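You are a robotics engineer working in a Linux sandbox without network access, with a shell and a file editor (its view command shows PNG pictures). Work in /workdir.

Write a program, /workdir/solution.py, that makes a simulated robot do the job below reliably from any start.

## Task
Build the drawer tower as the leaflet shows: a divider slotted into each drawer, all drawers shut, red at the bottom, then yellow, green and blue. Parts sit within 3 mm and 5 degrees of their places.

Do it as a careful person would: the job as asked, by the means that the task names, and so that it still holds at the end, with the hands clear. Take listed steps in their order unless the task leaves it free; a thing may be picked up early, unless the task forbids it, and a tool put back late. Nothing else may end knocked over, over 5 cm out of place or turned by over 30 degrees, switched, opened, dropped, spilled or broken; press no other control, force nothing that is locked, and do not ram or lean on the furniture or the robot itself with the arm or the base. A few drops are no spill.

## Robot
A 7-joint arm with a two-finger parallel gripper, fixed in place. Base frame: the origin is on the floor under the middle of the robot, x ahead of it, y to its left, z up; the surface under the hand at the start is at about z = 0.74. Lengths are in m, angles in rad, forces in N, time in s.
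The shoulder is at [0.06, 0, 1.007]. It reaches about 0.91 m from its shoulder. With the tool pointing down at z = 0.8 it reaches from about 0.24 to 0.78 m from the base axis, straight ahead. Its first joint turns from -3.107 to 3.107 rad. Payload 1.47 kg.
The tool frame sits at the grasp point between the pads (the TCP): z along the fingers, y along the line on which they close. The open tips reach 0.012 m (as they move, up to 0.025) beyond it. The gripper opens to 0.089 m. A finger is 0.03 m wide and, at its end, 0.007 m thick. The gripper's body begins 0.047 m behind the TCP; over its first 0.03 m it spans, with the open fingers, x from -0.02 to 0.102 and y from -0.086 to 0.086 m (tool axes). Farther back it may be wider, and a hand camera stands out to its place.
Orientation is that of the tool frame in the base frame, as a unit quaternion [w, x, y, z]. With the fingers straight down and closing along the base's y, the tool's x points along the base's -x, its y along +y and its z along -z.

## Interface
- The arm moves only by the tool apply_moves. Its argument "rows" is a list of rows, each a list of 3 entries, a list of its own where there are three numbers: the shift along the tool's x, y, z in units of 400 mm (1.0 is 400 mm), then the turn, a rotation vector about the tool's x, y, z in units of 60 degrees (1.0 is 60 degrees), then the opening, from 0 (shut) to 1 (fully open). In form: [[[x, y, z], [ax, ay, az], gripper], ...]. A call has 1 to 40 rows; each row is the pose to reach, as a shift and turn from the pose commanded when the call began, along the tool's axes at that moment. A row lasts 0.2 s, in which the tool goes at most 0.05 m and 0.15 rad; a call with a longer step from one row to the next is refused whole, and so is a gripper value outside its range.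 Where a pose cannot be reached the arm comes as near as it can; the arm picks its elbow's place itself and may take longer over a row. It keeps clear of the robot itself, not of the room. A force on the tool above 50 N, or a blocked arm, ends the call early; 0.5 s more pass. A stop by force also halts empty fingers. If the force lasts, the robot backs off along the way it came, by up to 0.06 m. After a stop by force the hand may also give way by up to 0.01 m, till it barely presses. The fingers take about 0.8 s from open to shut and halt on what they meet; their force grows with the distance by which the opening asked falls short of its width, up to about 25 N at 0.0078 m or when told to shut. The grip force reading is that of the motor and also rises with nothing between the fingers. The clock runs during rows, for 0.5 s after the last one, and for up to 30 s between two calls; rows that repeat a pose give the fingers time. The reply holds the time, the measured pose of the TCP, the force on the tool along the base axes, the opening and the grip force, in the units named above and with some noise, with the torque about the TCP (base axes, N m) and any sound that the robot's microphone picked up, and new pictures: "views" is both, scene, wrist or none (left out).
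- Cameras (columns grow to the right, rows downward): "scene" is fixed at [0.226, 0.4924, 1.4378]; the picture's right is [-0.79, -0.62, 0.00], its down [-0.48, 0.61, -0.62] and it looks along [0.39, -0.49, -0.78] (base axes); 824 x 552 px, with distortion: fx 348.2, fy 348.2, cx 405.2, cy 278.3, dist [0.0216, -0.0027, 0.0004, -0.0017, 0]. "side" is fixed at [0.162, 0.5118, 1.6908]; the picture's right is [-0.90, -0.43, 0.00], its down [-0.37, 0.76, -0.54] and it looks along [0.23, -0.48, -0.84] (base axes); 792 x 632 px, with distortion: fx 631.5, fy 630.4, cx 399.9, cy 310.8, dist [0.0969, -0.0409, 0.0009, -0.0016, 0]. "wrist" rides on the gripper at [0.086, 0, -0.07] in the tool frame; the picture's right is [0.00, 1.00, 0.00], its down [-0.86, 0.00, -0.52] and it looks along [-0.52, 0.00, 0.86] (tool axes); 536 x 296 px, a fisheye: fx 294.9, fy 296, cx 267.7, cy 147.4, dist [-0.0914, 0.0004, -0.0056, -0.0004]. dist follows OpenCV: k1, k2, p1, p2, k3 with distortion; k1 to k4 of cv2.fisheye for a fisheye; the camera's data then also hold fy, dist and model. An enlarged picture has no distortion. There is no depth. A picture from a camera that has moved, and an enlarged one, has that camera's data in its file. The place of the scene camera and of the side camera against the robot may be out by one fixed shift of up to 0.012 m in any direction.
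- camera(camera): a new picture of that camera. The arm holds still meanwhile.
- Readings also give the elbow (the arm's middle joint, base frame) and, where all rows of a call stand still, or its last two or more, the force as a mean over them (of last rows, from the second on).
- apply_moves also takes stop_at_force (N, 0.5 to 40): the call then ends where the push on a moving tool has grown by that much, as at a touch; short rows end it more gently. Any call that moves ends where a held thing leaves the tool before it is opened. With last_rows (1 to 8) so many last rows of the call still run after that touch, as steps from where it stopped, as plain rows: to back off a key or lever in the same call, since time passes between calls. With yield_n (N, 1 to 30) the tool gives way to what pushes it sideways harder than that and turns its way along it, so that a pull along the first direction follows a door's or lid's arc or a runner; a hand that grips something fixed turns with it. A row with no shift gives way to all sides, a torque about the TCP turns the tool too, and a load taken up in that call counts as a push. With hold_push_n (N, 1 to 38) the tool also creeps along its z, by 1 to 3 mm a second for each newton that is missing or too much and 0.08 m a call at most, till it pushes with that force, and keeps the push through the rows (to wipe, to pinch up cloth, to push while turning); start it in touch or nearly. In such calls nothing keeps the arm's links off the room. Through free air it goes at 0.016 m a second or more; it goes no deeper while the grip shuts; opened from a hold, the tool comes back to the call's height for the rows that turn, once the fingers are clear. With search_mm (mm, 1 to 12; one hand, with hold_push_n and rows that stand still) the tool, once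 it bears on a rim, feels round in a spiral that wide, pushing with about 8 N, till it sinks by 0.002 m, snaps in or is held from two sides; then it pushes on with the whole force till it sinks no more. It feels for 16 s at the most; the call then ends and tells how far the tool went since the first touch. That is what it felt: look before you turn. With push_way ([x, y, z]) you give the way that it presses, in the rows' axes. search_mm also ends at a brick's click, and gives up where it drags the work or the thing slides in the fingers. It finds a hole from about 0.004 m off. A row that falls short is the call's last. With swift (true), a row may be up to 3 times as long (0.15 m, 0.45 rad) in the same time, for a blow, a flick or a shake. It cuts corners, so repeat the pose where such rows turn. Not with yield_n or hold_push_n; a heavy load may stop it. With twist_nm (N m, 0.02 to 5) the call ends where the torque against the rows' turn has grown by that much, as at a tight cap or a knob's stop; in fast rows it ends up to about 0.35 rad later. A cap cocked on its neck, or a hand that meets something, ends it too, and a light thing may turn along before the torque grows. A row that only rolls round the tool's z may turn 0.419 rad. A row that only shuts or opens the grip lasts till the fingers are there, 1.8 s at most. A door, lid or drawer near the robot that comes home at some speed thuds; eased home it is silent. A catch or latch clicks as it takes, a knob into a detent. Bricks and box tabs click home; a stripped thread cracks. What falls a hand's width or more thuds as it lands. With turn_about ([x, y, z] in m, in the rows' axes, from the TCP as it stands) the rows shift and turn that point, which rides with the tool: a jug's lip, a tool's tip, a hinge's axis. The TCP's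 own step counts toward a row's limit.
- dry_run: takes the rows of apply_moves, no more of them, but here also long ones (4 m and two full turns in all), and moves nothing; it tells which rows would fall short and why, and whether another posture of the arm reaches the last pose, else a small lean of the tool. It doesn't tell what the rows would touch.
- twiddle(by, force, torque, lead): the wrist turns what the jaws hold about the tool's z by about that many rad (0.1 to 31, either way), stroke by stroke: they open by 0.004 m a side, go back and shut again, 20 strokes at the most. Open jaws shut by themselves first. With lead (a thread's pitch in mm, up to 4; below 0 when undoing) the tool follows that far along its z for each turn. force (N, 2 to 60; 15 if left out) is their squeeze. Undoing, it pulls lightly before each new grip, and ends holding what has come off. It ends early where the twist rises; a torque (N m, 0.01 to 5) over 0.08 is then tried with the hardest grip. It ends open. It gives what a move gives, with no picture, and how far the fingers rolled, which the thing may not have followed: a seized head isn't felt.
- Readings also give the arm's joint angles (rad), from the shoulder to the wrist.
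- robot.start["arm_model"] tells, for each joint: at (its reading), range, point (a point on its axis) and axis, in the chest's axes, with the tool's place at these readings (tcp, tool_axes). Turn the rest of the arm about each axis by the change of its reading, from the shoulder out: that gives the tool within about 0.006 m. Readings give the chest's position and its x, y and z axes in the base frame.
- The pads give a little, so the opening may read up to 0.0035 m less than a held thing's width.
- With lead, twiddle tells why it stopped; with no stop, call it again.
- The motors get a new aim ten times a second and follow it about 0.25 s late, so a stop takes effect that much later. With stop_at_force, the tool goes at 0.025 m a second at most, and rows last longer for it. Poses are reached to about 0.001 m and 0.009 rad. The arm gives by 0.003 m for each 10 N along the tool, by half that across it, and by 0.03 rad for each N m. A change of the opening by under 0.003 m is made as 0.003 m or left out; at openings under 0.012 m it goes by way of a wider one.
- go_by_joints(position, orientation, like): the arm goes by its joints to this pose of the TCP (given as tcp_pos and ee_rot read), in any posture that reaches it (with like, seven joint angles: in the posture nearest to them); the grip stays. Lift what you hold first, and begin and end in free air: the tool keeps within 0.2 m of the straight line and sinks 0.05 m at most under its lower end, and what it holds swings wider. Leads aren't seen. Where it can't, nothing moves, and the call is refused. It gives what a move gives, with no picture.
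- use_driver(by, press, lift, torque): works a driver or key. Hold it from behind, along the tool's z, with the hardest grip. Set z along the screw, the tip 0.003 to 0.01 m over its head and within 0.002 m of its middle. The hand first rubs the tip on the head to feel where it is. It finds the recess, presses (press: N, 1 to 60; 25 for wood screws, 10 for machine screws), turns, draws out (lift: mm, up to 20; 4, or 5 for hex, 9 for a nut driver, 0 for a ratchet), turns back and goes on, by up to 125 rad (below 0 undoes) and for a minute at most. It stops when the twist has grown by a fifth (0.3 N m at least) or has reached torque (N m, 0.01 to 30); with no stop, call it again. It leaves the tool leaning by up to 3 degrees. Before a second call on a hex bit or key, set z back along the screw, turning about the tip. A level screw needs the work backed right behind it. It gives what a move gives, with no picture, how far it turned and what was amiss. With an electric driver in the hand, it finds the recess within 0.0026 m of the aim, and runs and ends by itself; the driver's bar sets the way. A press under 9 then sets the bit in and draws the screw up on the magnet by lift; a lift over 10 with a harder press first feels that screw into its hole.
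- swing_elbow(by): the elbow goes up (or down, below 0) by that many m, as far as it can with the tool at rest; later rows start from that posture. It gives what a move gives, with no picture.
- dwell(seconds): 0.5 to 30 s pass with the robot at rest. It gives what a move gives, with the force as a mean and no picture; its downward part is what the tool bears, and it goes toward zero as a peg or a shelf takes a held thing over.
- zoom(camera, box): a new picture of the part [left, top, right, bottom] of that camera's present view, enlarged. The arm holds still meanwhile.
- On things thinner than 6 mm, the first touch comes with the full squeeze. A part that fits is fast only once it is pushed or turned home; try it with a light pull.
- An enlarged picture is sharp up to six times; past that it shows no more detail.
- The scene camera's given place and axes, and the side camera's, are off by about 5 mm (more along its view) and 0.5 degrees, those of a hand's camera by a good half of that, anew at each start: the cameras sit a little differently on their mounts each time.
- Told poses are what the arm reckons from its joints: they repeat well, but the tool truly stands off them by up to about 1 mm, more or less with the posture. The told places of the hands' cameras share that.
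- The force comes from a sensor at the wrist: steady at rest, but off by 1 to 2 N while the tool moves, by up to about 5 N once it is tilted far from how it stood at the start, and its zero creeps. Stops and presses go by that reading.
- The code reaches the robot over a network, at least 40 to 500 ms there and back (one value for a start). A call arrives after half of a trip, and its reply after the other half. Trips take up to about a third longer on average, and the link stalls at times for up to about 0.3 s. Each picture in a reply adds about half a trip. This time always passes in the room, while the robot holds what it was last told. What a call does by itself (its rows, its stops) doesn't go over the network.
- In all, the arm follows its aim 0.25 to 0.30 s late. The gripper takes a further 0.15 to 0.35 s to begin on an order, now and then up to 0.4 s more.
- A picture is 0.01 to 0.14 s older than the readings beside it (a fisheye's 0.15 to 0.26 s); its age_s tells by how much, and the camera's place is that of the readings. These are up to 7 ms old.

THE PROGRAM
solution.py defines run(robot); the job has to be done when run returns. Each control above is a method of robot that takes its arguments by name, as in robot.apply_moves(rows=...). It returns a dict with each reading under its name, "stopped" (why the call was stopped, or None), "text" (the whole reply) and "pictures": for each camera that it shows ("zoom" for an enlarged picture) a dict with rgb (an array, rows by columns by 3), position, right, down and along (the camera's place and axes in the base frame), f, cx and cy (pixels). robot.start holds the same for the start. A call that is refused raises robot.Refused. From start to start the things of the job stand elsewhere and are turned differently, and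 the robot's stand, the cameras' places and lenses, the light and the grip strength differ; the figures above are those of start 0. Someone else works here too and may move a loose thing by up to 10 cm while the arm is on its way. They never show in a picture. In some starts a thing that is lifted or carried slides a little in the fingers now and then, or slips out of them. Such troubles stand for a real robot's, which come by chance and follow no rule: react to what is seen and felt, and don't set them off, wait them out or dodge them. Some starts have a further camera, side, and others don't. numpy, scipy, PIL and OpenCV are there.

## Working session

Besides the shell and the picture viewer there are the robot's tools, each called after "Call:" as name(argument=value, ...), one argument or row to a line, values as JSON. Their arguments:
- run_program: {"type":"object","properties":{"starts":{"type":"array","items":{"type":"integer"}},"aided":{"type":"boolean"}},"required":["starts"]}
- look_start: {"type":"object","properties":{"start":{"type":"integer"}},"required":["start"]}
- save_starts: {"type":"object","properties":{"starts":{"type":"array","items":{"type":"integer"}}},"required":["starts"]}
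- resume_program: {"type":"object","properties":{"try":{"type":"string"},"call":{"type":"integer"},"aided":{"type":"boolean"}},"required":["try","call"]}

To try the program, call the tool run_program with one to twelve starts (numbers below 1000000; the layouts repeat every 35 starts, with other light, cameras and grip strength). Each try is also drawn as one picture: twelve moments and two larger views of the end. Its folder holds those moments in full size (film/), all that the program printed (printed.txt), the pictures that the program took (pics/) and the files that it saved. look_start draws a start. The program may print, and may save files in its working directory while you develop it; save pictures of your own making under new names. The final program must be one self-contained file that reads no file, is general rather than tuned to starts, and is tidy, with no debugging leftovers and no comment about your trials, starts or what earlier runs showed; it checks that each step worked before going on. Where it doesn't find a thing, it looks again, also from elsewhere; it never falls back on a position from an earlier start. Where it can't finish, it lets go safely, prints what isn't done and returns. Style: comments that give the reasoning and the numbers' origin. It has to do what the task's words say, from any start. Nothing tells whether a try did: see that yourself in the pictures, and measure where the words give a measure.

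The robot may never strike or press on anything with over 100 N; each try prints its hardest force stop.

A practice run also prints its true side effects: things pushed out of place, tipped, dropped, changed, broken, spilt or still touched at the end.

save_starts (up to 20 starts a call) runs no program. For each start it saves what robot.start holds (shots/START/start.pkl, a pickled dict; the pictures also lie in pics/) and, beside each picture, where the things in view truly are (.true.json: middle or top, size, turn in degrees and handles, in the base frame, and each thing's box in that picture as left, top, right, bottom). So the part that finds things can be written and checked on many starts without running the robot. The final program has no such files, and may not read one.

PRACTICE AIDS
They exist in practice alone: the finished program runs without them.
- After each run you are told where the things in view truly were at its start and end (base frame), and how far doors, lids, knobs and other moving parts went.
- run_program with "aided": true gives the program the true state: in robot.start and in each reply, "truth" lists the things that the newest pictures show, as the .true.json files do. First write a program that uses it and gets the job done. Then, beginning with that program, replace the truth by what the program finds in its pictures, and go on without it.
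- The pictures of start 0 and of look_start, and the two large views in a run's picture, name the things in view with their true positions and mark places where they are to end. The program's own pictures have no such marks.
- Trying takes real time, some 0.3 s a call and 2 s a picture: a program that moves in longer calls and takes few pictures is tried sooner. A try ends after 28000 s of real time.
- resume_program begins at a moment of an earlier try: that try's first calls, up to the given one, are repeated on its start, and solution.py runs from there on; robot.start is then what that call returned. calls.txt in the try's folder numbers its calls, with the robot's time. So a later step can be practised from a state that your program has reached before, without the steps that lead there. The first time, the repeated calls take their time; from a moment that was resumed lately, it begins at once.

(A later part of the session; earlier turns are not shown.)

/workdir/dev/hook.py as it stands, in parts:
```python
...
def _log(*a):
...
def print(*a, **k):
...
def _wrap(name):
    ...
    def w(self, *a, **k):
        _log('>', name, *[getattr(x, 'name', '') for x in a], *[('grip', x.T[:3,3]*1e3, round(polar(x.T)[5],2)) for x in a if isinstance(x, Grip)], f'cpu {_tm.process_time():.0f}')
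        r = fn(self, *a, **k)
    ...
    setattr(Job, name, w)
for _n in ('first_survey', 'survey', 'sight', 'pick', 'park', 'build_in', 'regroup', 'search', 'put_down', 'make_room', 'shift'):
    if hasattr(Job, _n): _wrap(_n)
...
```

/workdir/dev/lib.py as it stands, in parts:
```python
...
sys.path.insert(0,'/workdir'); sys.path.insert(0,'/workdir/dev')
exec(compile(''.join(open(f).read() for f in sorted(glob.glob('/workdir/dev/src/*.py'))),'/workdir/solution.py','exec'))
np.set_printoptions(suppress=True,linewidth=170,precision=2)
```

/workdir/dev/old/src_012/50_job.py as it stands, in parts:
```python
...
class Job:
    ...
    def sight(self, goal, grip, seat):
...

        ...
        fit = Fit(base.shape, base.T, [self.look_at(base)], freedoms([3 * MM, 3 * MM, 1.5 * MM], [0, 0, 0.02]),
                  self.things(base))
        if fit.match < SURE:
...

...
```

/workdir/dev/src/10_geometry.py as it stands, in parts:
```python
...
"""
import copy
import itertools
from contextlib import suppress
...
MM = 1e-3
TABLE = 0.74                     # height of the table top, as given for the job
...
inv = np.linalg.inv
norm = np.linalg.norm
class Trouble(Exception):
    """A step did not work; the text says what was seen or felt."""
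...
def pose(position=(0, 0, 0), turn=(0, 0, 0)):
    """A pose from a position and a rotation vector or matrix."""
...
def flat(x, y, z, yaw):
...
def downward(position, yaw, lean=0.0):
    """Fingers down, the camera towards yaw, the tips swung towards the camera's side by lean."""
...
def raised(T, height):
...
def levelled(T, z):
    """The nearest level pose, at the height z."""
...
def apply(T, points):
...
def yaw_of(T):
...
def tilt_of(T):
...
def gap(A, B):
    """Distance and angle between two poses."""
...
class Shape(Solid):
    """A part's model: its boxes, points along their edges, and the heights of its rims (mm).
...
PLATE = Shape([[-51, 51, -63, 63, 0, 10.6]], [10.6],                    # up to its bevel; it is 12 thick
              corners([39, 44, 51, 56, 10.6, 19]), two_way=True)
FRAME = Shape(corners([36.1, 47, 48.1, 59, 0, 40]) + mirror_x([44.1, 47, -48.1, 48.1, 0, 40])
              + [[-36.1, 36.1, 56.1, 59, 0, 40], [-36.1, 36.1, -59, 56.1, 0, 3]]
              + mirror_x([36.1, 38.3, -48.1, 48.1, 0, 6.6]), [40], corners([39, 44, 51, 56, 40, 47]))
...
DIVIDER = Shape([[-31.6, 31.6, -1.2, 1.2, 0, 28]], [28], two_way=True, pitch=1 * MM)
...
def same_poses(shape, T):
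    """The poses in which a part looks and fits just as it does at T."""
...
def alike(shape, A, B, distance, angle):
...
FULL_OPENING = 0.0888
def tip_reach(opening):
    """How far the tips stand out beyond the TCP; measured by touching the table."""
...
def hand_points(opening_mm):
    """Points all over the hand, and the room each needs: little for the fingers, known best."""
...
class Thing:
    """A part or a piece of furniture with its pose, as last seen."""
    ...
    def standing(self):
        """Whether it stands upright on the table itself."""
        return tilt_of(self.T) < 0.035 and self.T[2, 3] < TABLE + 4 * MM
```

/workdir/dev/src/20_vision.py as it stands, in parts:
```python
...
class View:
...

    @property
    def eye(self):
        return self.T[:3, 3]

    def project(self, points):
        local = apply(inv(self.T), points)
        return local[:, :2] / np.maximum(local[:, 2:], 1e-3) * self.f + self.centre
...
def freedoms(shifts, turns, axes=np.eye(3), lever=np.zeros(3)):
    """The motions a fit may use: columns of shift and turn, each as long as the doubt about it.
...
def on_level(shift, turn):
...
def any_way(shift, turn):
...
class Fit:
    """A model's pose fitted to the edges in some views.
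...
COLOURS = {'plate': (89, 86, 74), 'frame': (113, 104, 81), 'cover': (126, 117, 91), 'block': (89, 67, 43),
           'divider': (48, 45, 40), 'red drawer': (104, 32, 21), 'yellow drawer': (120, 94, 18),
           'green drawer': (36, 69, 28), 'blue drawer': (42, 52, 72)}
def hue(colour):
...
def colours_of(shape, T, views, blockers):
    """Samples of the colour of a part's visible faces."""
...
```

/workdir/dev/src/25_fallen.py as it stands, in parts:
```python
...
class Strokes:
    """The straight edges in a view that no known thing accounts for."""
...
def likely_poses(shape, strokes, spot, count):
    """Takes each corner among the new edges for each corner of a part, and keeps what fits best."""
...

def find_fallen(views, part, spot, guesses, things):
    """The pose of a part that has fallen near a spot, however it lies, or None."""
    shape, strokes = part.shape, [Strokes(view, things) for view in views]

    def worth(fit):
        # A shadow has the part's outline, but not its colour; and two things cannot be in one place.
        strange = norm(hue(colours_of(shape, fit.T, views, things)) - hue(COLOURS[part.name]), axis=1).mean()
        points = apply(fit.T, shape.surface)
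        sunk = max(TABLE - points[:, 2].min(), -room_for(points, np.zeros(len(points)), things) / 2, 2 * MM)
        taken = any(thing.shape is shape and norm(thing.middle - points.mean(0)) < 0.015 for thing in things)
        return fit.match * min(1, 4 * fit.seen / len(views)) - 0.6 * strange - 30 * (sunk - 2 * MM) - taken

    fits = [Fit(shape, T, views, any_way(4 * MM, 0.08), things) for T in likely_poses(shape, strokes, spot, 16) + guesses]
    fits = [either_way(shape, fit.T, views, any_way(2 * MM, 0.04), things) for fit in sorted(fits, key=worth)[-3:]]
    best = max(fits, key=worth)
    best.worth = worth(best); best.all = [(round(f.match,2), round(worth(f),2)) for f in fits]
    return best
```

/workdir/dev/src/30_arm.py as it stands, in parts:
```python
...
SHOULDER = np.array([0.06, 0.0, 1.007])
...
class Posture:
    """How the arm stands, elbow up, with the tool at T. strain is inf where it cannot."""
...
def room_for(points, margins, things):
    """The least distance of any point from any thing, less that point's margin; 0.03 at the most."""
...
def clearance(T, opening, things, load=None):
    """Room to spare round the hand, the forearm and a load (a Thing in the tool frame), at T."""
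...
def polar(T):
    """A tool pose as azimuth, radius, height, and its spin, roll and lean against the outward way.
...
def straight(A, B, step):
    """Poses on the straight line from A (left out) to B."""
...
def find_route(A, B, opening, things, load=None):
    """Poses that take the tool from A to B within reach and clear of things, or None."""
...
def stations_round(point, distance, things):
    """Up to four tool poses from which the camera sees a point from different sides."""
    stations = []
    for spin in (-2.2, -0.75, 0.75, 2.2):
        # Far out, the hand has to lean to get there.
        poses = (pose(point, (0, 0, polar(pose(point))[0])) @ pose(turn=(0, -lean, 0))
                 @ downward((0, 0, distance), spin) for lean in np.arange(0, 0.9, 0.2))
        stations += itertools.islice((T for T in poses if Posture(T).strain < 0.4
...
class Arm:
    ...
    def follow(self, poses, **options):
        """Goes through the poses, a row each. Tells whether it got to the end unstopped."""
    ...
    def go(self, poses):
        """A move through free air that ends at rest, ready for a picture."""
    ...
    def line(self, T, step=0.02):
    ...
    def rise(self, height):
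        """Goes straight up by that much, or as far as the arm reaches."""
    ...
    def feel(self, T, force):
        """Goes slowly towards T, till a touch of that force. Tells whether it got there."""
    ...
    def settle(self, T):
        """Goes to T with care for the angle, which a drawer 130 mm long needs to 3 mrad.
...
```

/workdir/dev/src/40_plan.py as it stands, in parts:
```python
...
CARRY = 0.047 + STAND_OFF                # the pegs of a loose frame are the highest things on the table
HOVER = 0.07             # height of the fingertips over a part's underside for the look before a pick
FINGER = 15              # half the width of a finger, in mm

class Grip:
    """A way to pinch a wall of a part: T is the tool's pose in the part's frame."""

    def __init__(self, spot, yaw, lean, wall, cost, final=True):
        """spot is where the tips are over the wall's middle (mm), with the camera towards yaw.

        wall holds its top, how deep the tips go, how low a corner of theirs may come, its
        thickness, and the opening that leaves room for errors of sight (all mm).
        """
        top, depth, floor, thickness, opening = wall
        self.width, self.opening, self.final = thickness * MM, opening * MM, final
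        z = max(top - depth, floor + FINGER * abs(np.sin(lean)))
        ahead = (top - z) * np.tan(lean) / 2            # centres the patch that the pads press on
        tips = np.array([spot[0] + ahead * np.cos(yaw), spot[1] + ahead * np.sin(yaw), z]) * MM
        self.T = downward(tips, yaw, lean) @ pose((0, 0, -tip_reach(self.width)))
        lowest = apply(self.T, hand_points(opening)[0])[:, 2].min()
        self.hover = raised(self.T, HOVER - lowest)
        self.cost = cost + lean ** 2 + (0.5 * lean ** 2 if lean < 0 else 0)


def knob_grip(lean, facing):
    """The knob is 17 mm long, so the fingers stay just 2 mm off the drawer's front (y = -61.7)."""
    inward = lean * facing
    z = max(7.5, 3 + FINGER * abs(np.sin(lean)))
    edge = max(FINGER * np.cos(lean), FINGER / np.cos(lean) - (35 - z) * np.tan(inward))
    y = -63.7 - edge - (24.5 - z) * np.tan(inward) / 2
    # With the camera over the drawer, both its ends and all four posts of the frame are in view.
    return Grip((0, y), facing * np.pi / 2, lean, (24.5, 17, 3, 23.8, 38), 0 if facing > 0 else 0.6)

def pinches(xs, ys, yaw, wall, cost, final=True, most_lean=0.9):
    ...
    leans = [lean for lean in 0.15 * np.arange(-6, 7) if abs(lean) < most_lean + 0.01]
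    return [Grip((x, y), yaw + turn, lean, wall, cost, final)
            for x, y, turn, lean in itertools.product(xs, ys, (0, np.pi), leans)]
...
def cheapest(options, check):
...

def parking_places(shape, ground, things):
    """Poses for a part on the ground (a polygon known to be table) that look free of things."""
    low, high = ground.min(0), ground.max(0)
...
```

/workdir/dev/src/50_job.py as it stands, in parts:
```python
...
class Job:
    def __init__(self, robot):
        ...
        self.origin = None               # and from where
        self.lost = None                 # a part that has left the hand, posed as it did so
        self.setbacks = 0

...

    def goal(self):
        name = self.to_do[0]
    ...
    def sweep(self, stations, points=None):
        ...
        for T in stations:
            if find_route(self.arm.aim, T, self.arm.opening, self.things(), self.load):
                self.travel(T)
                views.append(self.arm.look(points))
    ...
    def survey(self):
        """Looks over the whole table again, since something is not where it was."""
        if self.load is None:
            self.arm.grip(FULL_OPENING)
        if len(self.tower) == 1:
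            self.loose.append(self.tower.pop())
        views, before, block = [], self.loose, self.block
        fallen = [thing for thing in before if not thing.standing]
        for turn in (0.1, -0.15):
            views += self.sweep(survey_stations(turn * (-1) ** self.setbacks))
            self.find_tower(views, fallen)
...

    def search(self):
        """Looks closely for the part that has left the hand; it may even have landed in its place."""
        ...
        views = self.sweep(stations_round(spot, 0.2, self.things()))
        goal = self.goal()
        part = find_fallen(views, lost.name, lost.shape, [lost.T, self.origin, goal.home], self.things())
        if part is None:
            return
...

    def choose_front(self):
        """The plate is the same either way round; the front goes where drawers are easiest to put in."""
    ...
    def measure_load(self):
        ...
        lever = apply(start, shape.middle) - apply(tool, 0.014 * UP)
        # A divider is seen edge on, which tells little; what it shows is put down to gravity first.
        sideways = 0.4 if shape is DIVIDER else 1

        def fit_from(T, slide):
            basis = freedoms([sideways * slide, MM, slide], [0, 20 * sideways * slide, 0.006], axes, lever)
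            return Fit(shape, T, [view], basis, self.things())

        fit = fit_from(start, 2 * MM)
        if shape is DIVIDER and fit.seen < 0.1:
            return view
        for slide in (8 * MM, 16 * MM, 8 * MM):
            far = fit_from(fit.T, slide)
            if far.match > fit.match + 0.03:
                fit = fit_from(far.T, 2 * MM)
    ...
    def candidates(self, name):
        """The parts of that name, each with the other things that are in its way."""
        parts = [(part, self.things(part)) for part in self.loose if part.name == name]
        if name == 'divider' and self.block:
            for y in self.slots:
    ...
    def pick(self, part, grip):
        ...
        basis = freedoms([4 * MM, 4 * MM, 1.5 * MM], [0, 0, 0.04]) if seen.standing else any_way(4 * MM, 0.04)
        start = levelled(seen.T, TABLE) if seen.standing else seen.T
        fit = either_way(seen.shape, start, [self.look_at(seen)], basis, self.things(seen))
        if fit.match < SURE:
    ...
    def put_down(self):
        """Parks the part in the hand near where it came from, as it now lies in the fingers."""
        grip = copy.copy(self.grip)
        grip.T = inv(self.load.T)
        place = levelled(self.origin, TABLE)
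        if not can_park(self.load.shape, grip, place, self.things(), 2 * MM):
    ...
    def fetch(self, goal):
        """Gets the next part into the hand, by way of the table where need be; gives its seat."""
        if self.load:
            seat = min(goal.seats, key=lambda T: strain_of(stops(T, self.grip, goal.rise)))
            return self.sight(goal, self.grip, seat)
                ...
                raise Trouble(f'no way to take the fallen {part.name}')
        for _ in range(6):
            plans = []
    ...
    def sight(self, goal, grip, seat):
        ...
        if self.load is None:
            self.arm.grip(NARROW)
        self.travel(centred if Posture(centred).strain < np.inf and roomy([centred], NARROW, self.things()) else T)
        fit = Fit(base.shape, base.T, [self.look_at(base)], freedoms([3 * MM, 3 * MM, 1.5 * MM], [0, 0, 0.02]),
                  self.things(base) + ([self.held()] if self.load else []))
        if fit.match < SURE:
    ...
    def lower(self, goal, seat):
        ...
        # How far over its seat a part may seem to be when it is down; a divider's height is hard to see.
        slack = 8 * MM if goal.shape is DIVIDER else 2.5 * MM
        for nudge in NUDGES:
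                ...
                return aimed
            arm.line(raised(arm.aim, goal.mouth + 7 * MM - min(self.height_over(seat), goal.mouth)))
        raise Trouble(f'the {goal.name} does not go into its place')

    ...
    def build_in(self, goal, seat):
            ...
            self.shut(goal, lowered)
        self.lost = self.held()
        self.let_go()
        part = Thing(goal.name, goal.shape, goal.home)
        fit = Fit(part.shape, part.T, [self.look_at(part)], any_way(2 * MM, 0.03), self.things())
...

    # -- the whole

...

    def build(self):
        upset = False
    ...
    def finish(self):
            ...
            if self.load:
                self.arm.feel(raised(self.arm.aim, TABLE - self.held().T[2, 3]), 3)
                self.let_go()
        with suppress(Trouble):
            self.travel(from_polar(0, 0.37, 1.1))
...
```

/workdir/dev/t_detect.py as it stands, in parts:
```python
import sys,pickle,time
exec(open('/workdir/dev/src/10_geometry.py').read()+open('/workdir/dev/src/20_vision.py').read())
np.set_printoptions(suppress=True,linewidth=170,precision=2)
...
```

```bash
cd /workdir; cat > dev/sub.py <<'E'
def sub(path, old, new, count=1):
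    path='/workdir/dev/src/'+path if '/' not in path else path
    s=open(path).read()
    assert old in s, (path, old[:70])
    open(path,'w').write(s.replace(old,new,count))
def between(path, a, b, new):
    path='/workdir/dev/src/'+path if '/' not in path else path
    s=open(path).read(); i=s.index(a); j=s.index(b,i+1) if b else len(s)
    open(path,'w').write(s[:i]+new+s[j:])
G,V,F,A,P,R,J='10_geometry.py','20_vision.py','25_fallen.py','30_arm.py','40_plan.py','45_rescue.py','50_job.py'
E
cd dev; python3 - <<'E'
from sub import *
between(F,'def find_fallen',None,'''def find_fallen(views, part, spot, guesses, things):
    """The pose of a part that has fallen near a spot, however it lies, or None."""
    shape, strokes = part.shape, [Strokes(view, things) for view in views]

    def worth(fit):
        # A shadow has the part's outline, but not its colour; and two things cannot be in one place.
        strange = norm(hue(colours_of(shape, fit.T, views, things)) - hue(COLOURS[part.name]), axis=1).mean()
        points = apply(fit.T, shape.surface)
        sunk = max(TABLE - points[:, 2].min(), -room_for(points, np.zeros(len(points)), things) / 2, 2 * MM)
        taken = any(thing.shape is shape and norm(thing.middle - points.mean(0)) < 0.015 for thing in things)
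        return fit.match * (fit.seen / len(views)) ** 0.25 - 0.35 * strange - 30 * (sunk - 2 * MM) - taken

    def best_of(starts, shift, turn):
        return max((Fit(shape, T, views, any_way(shift, turn), things) for T in starts), key=worth)

    fit = best_of(likely_poses(shape, strokes, spot, 16) + guesses, 4 * MM, 0.08)
    # Its body has the same outline after half a turn about any of its axes.
    middle = pose(shape.body.mean(0))
    fit = best_of([fit.T @ middle @ pose(turn=np.pi * axis) @ inv(middle) for axis in np.eye(4)[:, :3]], 3 * MM, 0.04)
    print('fallen', part.name, 'm %.2f seen %.2f worth %.2f tilt %.2f' % (fit.match, fit.seen, worth(fit), tilt_of(fit.T)), apply(fit.T, shape.middle) * 1e3)
    return min(same_poses(shape, fit.T), key=tilt_of) if worth(fit) > 0.25 else None
''')
sub(G,"self.T[2, 3] < TABLE + 4 * MM","self.T[2, 3] < TABLE + 2.5 * MM")
sub(A,'''                 @ downward((0, 0, distance), spin) for''','''                 @ downward((0, 0, distance), spin) @ pose((aside, 0, 0)) for''')
sub(A,'''    stations = []
    for spin in (-2.2''','''    # The camera, at 86 and -70 mm on the tool, has a free view up to 0.8 rad from the fingers' way.
    stations, aside = [], (distance + 0.07) * np.tan(0.42) - 0.086
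    for spin in (-2.2''')

# grips take a plain pose
between(P,'class Grip:','def knob_grip','''class Grip:
    """A way to hold a part: T is the tool's pose in the part's frame, and width what the pads span."""

    def __init__(self, T, width, opening, cost=0.0, final=False):
        self.T, self.width, self.opening, self.cost, self.final = T, width, opening, cost, final

    @property
    def hover(self):
        return raised(self.T, HOVER - apply(self.T, hand_points(int(round(self.opening / MM)))[0])[:, 2].min())


def pinch(spot, yaw, lean, wall, cost, final=True):
    """A grip on a wall. spot is where the tips are over its middle (mm), with the camera towards yaw.

    wall holds its top, how deep the tips go, how low a corner of theirs may come, its thickness,
    and the opening that leaves room for errors of sight (all mm).
    """
    top, depth, floor, thickness, opening = wall
    z = max(top - depth, floor + FINGER * abs(np.sin(lean)))
    ahead = (top - z) * np.tan(lean) / 2            # centres the patch that the pads press on
    tips = np.array([spot[0] + ahead * np.cos(yaw), spot[1] + ahead * np.sin(yaw), z]) * MM
    return Grip(downward(tips, yaw, lean) @ pose((0, 0, -tip_reach(thickness * MM))), thickness * MM, opening * MM,
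                cost + lean ** 2 * (1.5 if lean < 0 else 1), final)


''')
sub(P,"return Grip((0, y), facing","return pinch((0, y), facing")
sub(P,"[Grip((x, y), yaw + turn","[pinch((x, y), yaw + turn")
sub(P,'''def parking_places(shape, ground, things):
    """Poses for a part on the ground (a polygon known to be table) that look free of things."""''','''def parking_places(shape, ground, things):
    """Poses for a part, upright on the ground (a polygon known to be table), that look free of things."""''')
open('/workdir/dev/src/45_rescue.py','w').write('''

# ---------------------------------------------------------------- plans for a fallen divider

# A divider on its face, in a frame that lies on the table under its middle, x towards its lower edge.
LYING = pose((14 * MM, 0, 1.2 * MM), np.array([[0, 0, -1], [-1, 0, 0], [0, 1, 0]]))

# To stand it up, the fingers take its ends with their lowest corners, 7 mm from its upper edge, and
# swing over by a quarter turn. They lean by 1 rad at first, so that the camera stays off the table
# at the end; their other corners are then 5 mm over it.
END_GRIP = Grip(inv(LYING) @ downward((-7 * MM, 0, 0), 0, 1.0) @ pose((FINGER * MM, 0, -tip_reach(63.2 * MM))),
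                63.2 * MM, 70 * MM)


def swing(lying):
    """The divider's poses on the way from its face at that pose to its lower edge, 10 mm in the air."""
    edge = pose((14 * MM, 0, 0))
    return [raised(lying @ edge @ pose(turn=(0, angle, 0)) @ inv(edge) @ LYING, 0.01)
            for angle in np.linspace(0, np.pi / 2, 17)]


def can_stand_up(lying, things):
    """The cost of standing up a divider that lies at that pose; inf if there is no way."""
    poses = [T @ END_GRIP.T for T in swing(lying)[::4]]
    strain = max(Posture(T).strain for T in poses)
    poses += [raised(poses[0], -6 * MM), raised(poses[-1], -9 * MM), raised(poses[0], 0.04), raised(poses[-1], 0.04)]
    return strain if strain < np.inf and roomy(poses, END_GRIP.opening, things) else np.inf


def lying_poses(T):
    """The two poses on the table, one for each long edge, that a divider at T is nearest to."""
    yaw, middle = yaw_of(T) + np.pi / 2, apply(T, DIVIDER.middle)
    return [flat(*middle[:2], TABLE, yaw + turn) for turn in (0, np.pi)]


def snatches(T, things):
    """Ways to seize a divider that lies anyhow at T, as (cost, grip), with the fingers about upright.

    The pads close along one of its axes that is nearly level, and go as deep as there is room.
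    """
    middle = apply(T, DIVIDER.middle)
    others = [thing for thing in things if norm(thing.middle - middle) < thing.shape.radius + 0.3]
    for axis in [axis for axis in range(3) if abs(T[2, axis]) < 0.42]:
        sides = apply(T, DIVIDER.points[np.abs(DIVIDER.points - DIVIDER.middle)[:, axis] > DIVIDER.size[axis] / 2 - 1e-6])
        for turn, aside, lean, roll in itertools.product((-1, 1), (0, 12, -12, 24, -24), (0, 0.35), (0, 0.15, -0.15)):
            yaw = np.arctan2(T[1, axis], T[0, axis]) + turn * np.pi / 2
            tips = downward(middle, yaw, lean) @ pose((aside * MM, 0, 0), (roll, 0, 0))
            if Posture(tips).strain == np.inf:
                continue
            local = apply(inv(tips), sides)
            local = local[np.abs(local[:, 0]) < FINGER * MM]
            if len(local) < 20:
                continue
            width = np.ptp(local[:, 1])
            opening, centre = width + 7 * MM, local[:, 1].min() + width / 2
            for depth in np.arange(8, -12, -1.5) * MM + local[:, 2].mean():
                tool = tips @ pose((0, centre, depth - tip_reach(opening)))
                # The tips may come right down to what it lies on; the rest of the way is felt.
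                covered = local[local[:, 2] < depth + 2.5 * MM, 1] - centre
                share = min(np.count_nonzero(covered > 0), np.count_nonzero(covered < 0))
                if share < 20:
                    break
                if roomy([tool, raised(tool, 0.02), raised(tool, CARRY)], opening, others):
                    cost = (Posture(tool).strain + lean + 2 * abs(roll) + abs(aside) / 50 + abs(T[2, axis])
                            + 12 / share + 3 * width)
                    yield cost, Grip(inv(T) @ raised(tool, -3.5 * MM), width, opening)
                    break


def plan_laying(T, grip, things, ground):
    """Where to let go of a divider, seized at T, so that it can be stood up: the tool's pose."""
    own = lying_poses(T)[0]
    options = []
    for place in parking_places(PLATE, ground, things):
        tool = place @ inv(own) @ T @ grip.T
        options.append((gap(own, place)[0] + Posture(tool).strain + 2 * Posture(swing(place)[0] @ END_GRIP.T).strain,
                        (place, tool)))

    def works(place, tool):
        # It will not land just there, so the neighbouring poses must do as well.
        return roomy([tool], grip.opening, things) and all(
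            can_stand_up(place @ flat(*near), things) < 0.5
            for near in ((0.012, 0.008, 0, 0.12), (-0.012, -0.008, 0, -0.12), (0.012, -0.008, 0, 0), (-0.012, 0.008, 0, 0)))

    way = cheapest(options, works)[1]
    return way and way[1]
''')

between(J,'    def search(self):','    def choose_front','''    def search(self, part):
        """Looks closely for a part that has fallen, which may even have landed in its place."""
        self.arm.grip(FULL_OPENING)
        goal, things = self.goal(), self.things()
        for way in (0, 1, 1j, -1, -1j):
            spot = part.middle[:2] + 0.13 * np.array([way.real, way.imag])
            tops = [thing.middle[2] for thing in self.things(self.leaflet) if norm(thing.middle[:2] - spot) < 0.09]
            spot = np.r_[spot, np.mean([TABLE + 0.01, max(tops, default=TABLE)])]
            stations = stations_round(spot, 0.18 + spot[2] - TABLE, things)
            if len(stations) < 3:
                continue
            views = self.sweep(stations, spot + 0.1 * np.vstack([np.eye(3), -np.eye(3)] * 2))
            T = find_fallen(views, part, spot, [part.T, self.origin, goal.home], things)
            if T is not None:
                self.lost.remove(part)
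                if part.name == goal.name and goal.met_by(T):
                    self.tower.append(Thing(part.name, part.shape, goal.home))
                else:
                    self.loose.append(Thing(part.name, part.shape, T))
                return

''')
sub(J,"        self.lost = None                 # a part that has left the hand, posed as it did so","        self.lost = []                   # parts that have to be searched for, posed as last known")
sub(J,'''        if self.load is None:
            self.arm.grip(FULL_OPENING)
        if len(self.tower) == 1:''','''        self.arm.grip(FULL_OPENING)
        if len(self.tower) == 1:''')
sub(J,"fallen = [thing for thing in before if not thing.standing]","fallen = self.strays")
sub(J,'''    def goal(self):''','''    @property
    def strays(self):
        """The loose parts that a survey would miss."""
        return [thing for thing in self.loose if thing.shape is DIVIDER or not thing.standing]

    def goal(self):''')
sub(J,"find_route(self.arm.aim, T, self.arm.opening, self.things(), self.load):\n                self.travel(T)","find_route(self.arm.aim, T, self.arm.opening, self.things()):\n                self.travel(T)")
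sub(J,'''        # A divider is seen edge on, which tells little; what it shows is put down to gravity first.
        sideways = 0.4 if shape is DIVIDER else 1

        def fit_from(T, slide):
            basis = freedoms([sideways * slide, MM, slide], [0, 20 * sideways * slide, 0.006], axes, lever)
            return Fit(shape, T, [view], basis, self.things())

        fit = fit_from(start, 2 * MM)
        if shape is DIVIDER and fit.seen < 0.1:
            return view
        for slide in (8 * MM, 16 * MM, 8 * MM):
''','''
        def fit_from(T, slide):
            return Fit(shape, T, [view], freedoms([slide, MM, slide], [0, 20 * slide, 0.006], axes, lever), self.things())

        # A divider is seen edge on, which does not show a slide; that has to be felt.
        fit = fit_from(start, 0 if shape is DIVIDER else 2 * MM)
        if shape is DIVIDER and fit.seen < 0.1:
            return view
        for slide in () if shape is DIVIDER else (8 * MM, 16 * MM, 8 * MM):
''')
sub(J,'''        start = levelled(seen.T, TABLE) if seen.standing else seen.T
''','''        if seen.shape is DIVIDER:
            basis = freedoms([MM, 3 * MM, 0], [0, 0, 0.04], seen.T[:3, :3])
        start = levelled(seen.T, TABLE) if seen.standing else seen.T
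''')
sub(J,'''        grip = copy.copy(self.grip)
        grip.T = inv(self.load.T)
''','''        grip = Grip(inv(self.load.T), self.grip.width, self.grip.opening)
''')
sub(G,"import copy\n","")
between(J,"        if self.load:\n            seat = min","        for _ in range(6):","")
sub(J,'''        parts = [(part, self.things(part)) for part in self.loose if part.name == name]
        if name == 'divider' and self.block:''','''        parts = [(part, self.things(part)) for part in self.loose if part.name == name]
        if name == 'divider' and self.block and not parts:''')
sub(J,'''        if self.load is None:
            self.arm.grip(NARROW)
        self.travel(centred''','''        self.arm.grip(NARROW)
        self.travel(centred''')
sub(J,"self.things(base) + ([self.held()] if self.load else []))","self.things(base))")
sub(J,"        self.lost = self.held()\n        self.let_go()\n","        self.lost.append(self.held())\n        self.let_go()\n")
sub(J,"        self.lost = None\n","        self.lost.pop()\n")
sub(J,'''        slack = 8 * MM if goal.shape is DIVIDER else 2.5 * MM''','''        slack = 12 * MM if goal.shape is DIVIDER else 2.5 * MM''')
sub(J,'''            arm.line(raised(arm.aim, goal.mouth + 7 * MM - min(self.height_over(seat), goal.mouth)))
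''','''            if goal.shape is DIVIDER:
                self.load.T = inv(arm.tool) @ raised(self.held().T, min(0, goal.mouth - self.height_over(seat)))
            arm.line(raised(arm.aim, goal.mouth + 7 * MM - min(self.height_over(seat), goal.mouth)))
''')
between(J,"    # -- the whole","    def build(self):",'''    # -- putting right what has fallen

    def reach_down(self, part, grip):
        """Closes the fingers on a fallen divider, with their tips on whatever it lies on."""
        arm, at = self.arm, part.T @ grip.T
        arm.grip(grip.opening)
        self.travel(raised(at, 0.04))
        fit = Fit(DIVIDER, part.T, [self.look_at(part)], on_level(2 * MM, 0.02), self.things(part))
        if fit.seen > 0.2 and fit.match < SURE:
            raise Trouble('the fallen divider is not where it was')
        at = fit.T @ grip.T
        arm.line(raised(at, 0.04))
        # The tips move forward as they close, so that much is left to them once they have touched.
        advance = at[:3, 2] * (tip_reach(grip.width) - tip_reach(grip.opening))
        if not arm.feel(pose(-advance) @ raised(at, -2 * MM), 2):
            if arm.aim[2, 3] > at[2, 3] + 6 * MM:
                raise Trouble('the fingers met something on their way to the fallen divider')
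            arm.follow([raised(arm.aim, max(0, -advance[2] - 0.4 * MM))])
        arm.grip(0)
        self.loose.remove(part)
        self.lost.append(part)
        if abs(arm.width - grip.width) > 5 * MM + (grip.width if grip.width < 0.02 else 0) or arm.width < 1.5 * MM:
            arm.grip(grip.opening)
            raise Trouble('the fingers did not close on the fallen divider')
        self.grip = Grip(inv(fit.T) @ arm.tool, arm.width, grip.opening)
        self.load = Thing('divider', DIVIDER, inv(self.grip.T))
        self.lost.remove(part)

    def set_down(self):
        """Lowers the part in the hand till it touches, and lets go; where it ends has to be seen."""
        self.arm.feel(raised(self.arm.aim, TABLE - 2 * MM - apply(self.held().T, self.load.shape.hull)[:, 2].min()), 1.5)
        self.lost.append(self.held())
        self.let_go()

    def right_divider(self, part):
        """Brings a fallen divider one step nearer to standing on the table."""
        things = self.things(part)
        lying = min(lying_poses(part.T), key=lambda T: can_stand_up(T, things))
        if alike(DIVIDER, part.T, lying @ LYING, 2.5 * MM, 0.08) and can_stand_up(lying, things) < np.inf:
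            part.T = lying @ LYING
            self.reach_down(part, END_GRIP)
            start = self.held().T @ inv(LYING)
            self.arm.go([self.tool_for(T) for T in straight(start @ LYING, swing(start)[0], 0.004) + swing(start)])
            self.arm.settle(self.arm.aim)
        else:
            for _, grip in sorted(snatches(part.T, things), key=lambda pair: pair[0])[:4]:
                tool = plan_laying(part.T, grip, things, self.ground)
                if tool is not None:
                    break
            else:
                raise Trouble('no way to take the fallen divider')
            self.reach_down(part, grip)
            self.arm.rise(CARRY)
            self.travel(raised(tool, TABLE + CARRY - apply(part.T, DIVIDER.hull)[:, 2].min()))
        self.set_down()
        self.search(self.lost[-1])

    def rescue(self, part):
        if part.shape is DIVIDER:
            self.right_divider(part)
        elif not self.shift(part, away_from=self.tower[0]):
            raise Trouble(f'no way to take the fallen {part.name}')

    def in_need(self, part):
        """Whether a stray part has to be put right before the building goes on."""
        if part.shape is not DIVIDER:
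            return True
        return tilt_of(part.T) > 0.15 or not any(grip.final for _, grip in usable_grips(part, self.things(part)))

    # -- the whole

    def free_hand(self):
        """Gets the hand empty and clear after a setback."""
        if self.load and not self.holds():
            self.lost.append(self.held())
            self.load = None
        if self.load is None:
            self.arm.grip(max(self.arm.width, NARROW))
        self.arm.rise(0.06)
        if self.load:
            self.put_down()

    def regroup(self):
        """After a setback, finds out anew where everything is."""
        self.free_hand()
        for part in self.strays:
            self.loose.remove(part)
            self.lost.append(part)
        for part in list(self.lost):
            self.search(part)
        if self.to_do:
            self.survey()
        self.lost = [part for part in self.lost if part.shape is DIVIDER or (part.name, part.shape) in self.wanted(self.loose)]

''')
sub(J,'''                else:
                    goal = self.goal()
''','''                elif any(map(self.in_need, self.strays)):
                    self.setbacks += 0.5
                    self.rescue(next(filter(self.in_need, self.strays)))
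                elif self.lost:
                    raise Trouble(f'the fallen {self.lost[0].name} is not to be seen')
                else:
                    goal = self.goal()
''')
sub(J,"survey_stations(turn * (-1) ** self.setbacks)","survey_stations(turn * (-1) ** int(self.setbacks))")
sub(J,'''                self.arm.feel(raised(self.arm.aim, TABLE - self.held().T[2, 3]), 3)
                self.let_go()
''','''                self.set_down()
''')
h='/workdir/dev/hook.py'
sub(h,"'regroup', 'search', 'put_down',","'regroup', 'search', 'put_down', 'right_divider', 'reach_down', 'set_down', 'drag',")
sub(h,"round(polar(x.T)[5],2))","round(float(x.cost),2))")
E
cat > scen_div.py <<'E'

# ======== SCENARIO: drop dividers and stand them up ========
def _scenario(job):
    job.first_survey(); job.choose_front()
    dice = np.random.default_rng(int(abs(job.tower[0].T[0, 3]) * 1e3) + SEED)
    job.goal = lambda: Goal('frame', job.tower[0])
    for k in range(DROPS):
        try:
            cands = [(next(usable_grips(p, th), (np.inf, None)), p) for p, th in job.candidates('divider')]
            (c, grip), part = min(cands, key=lambda x: x[0][0])
            job.pick(part, grip)
            kind = KINDS[k % len(KINDS)]
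            if kind == 'table':
                ps = list(parking_places(FRAME, job.ground, job.things())); xy = ps[dice.integers(len(ps))][:2, 3]
            else:
                ts = [t for t in job.things() if kind in t.name and norm(t.middle[:2] - SHOULDER[:2]) < 0.68]; xy = ts[dice.integers(len(ts))].middle[:2] + dice.uniform(-1, 1, 2) * (0.035 if kind == 'block' else 0.028)
            az = np.arctan2(xy[1], xy[0] - .06)
            job.travel(downward((*xy, TABLE + CARRY + 0.038), az + dice.uniform(-2, 2), dice.uniform(-.15, .15)) @ pose(turn=(dice.uniform(-.08, .08), 0, 0)))
            job.arm.grip(0.013); job.lost.append(job.held()); job.load = None
            _log('DROP', k, kind, xy * 1e3); job.setbacks = 0; job.arm.rise(0.05); job.search(job.lost[-1]); upset = False; n = 0
            while n < 7:
                try:
                    if upset: job.regroup(); upset = False
                    if not job.tower: job.choose_front()
                    if job.lost: raise Trouble('lost')
                    if not any(map(job.in_need, job.strays)): break
                    n += 1; job.rescue(next(filter(job.in_need, job.strays)))
                except Trouble as e:
                    print('Setback', e); upset = True; n += 1
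            _log('RESULT', k, kind, 'moves', n, 'OK' if n < 7 else 'FAILED')
            if n >= 7:
                for p in job.strays: p.name = 'junk'; p.shape = Shape(DIVIDER.boxes, [28])
                job.lost = []; type(job).strays = property(lambda s: [t for t in s.loose if t.shape is DIVIDER]); 
                if not job.tower: job.choose_front()
        except Trouble as e:
            _log('SCENARIO TROUBLE', e); job.regroup()
            if not job.tower: job.choose_front()
def _run(robot): _scenario(Job(robot))
E
cat > ../scen.sh <<'E'
#!/bin/bash
# ./scen.sh file 'VARS'
cd /workdir; (cat dev/src/*.py dev/hook.py; echo "$2"; cat dev/$1) > solution.py; python3 -m py_compile solution.py
E
chmod +x ../scen.sh; ../scen.sh scen_div.py "SEED=0; DROPS=3; KINDS=['table']"; cat > t_st.py <<'E'
import sys; sys.argv=sys.argv[:1]
exec(open('/workdir/dev/t_plan.py').read())
for r in (.35,.45,.55,.65,.72):
    print(r,[round(float(can_stand_up(flat(.06+r,0,TABLE,y),[])),2) for y in np.arange(0,6.28,np.pi/6)])
l=flat(.55,0,TABLE,1.57); print([round(float(clearance(T,.07,[])),4) for T in (l@LYING@END_GRIP.T, raised(swing(l)[-1],-.01)@END_GRIP.T)], tilt_of(swing(l)[-1]), swing(l)[-1][:3,3], apply(l@LYING,DIVIDER.middle), polar(swing(l)[-1]@END_GRIP.T))
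loose,leaf=layout(7); t0=time.time(); T=flat(.45,.0,TABLE,.3)@LYING; loose=[t for t in loose if norm(t.middle[:2]-[.45,0])>.12]
S=sorted(snatches(T,loose),key=lambda p:p[0]); print(len(S),[(round(c,2),round(g.width,4),(T@g.T)[:3,3]*1e3) for c,g in S[:3]],time.time()-t0)
print(plan_laying(T,S[0][1],loose,ground_under(loose)),time.time()-t0)
E
cd ..; OMP_NUM_THREADS=1 python3 dev/t_st.py
```

```text
0.35 [inf, inf, 0.24, 0.18, 0.21, inf, inf, inf, 0.21, 0.18, 0.24, inf]
0.45 [inf, 0.28, 0.1, 0.03, 0.08, 0.36, inf, 0.36, 0.08, 0.03, 0.1, 0.28]
0.55 [inf, 0.45, 0.0, 0.0, 0.42, inf, inf, inf, 0.42, 0.0, 0.0, 0.45]
0.65 [inf, inf, inf, 0.3, inf, inf, inf, inf, inf, 0.3, inf, inf]
0.72 [inf, inf, inf, inf, inf, inf, inf, inf, inf, inf, inf, inf]
[-0.0013, 0.0039] 0.0 [0.55 0.02 0.75] [0.55 0.   0.74] [ 0.08  0.49  0.78  1.49  0.   -0.57]
16 [(np.float64(0.34), np.float64(0.028), array([450.  ,  -0.  , 762.72])), (np.float64(0.34), np.float64(0.028), array([450.  ,  -0.  , 762.72])), (np.float64(0.46), np.float64(0.0632), array([450.  ,  -0.  , 756.82]))] 0.5859763622283936
None 1.9485998153686523
```

```bash
cd /workdir; ls; ls dev dev/src; wc -l dev/src/*.py; cat build.sh scen.sh; ls runs | tail -20
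```

```text
__pycache__
build.sh
dev
m1.png
m2.png
m3.png
mont.py
pics
runs
scen.sh
shots
sm.sh
solution.py
start0
tab.py
tab2.py
dev:
M1.pkl
M12.pkl
M13.pkl
M16.pkl
M17.pkl
M19.pkl
M2.pkl
M4.pkl
M5.pkl
M8.pkl
a.py
base.py
dims.pkl
dims.py
dims2.py
e1.py
e2.py
e3.py
e4.py
e5.py
hook.py
lib.py
old
ov.py
scen_div.py
slides.py
src
sub.py
t_base.py
t_detect.py
t_fall.py
t_find.py
t_kin.py
t_leaf.py
t_leaf2.py
t_p2.py
t_p3.py
t_plan.py
t_st.py
v1.py

dev/src:
10_geometry.py
20_vision.py
25_fallen.py
30_arm.py
40_plan.py
45_rescue.py
50_job.py
  264 dev/src/10_geometry.py
  398 dev/src/20_vision.py
  142 dev/src/25_fallen.py
  277 dev/src/30_arm.py
  196 dev/src/40_plan.py
   86 dev/src/45_rescue.py
  593 dev/src/50_job.py
 1956 total
#!/bin/bash
cd /workdir; if [ "$1" = final ]; then cat dev/src/*.py > solution.py; else cat dev/src/*.py dev/hook.py > solution.py; fi; python3 -m py_compile solution.py && wc -l solution.py
#!/bin/bash
# ./scen.sh file 'VARS'
cd /workdir; (cat dev/src/*.py dev/hook.py; echo "$2"; cat dev/$1) > solution.py; python3 -m py_compile solution.py
008_start8
009_start0
010_start1
010_start3
010_start5
010_start6
010_start7
010_start9
011_start1
011_start3
011_start5
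012_start10
012_start2
012_start6
012_start7
012_start8
012_start9
013_start4
013_start7
013_start9
```

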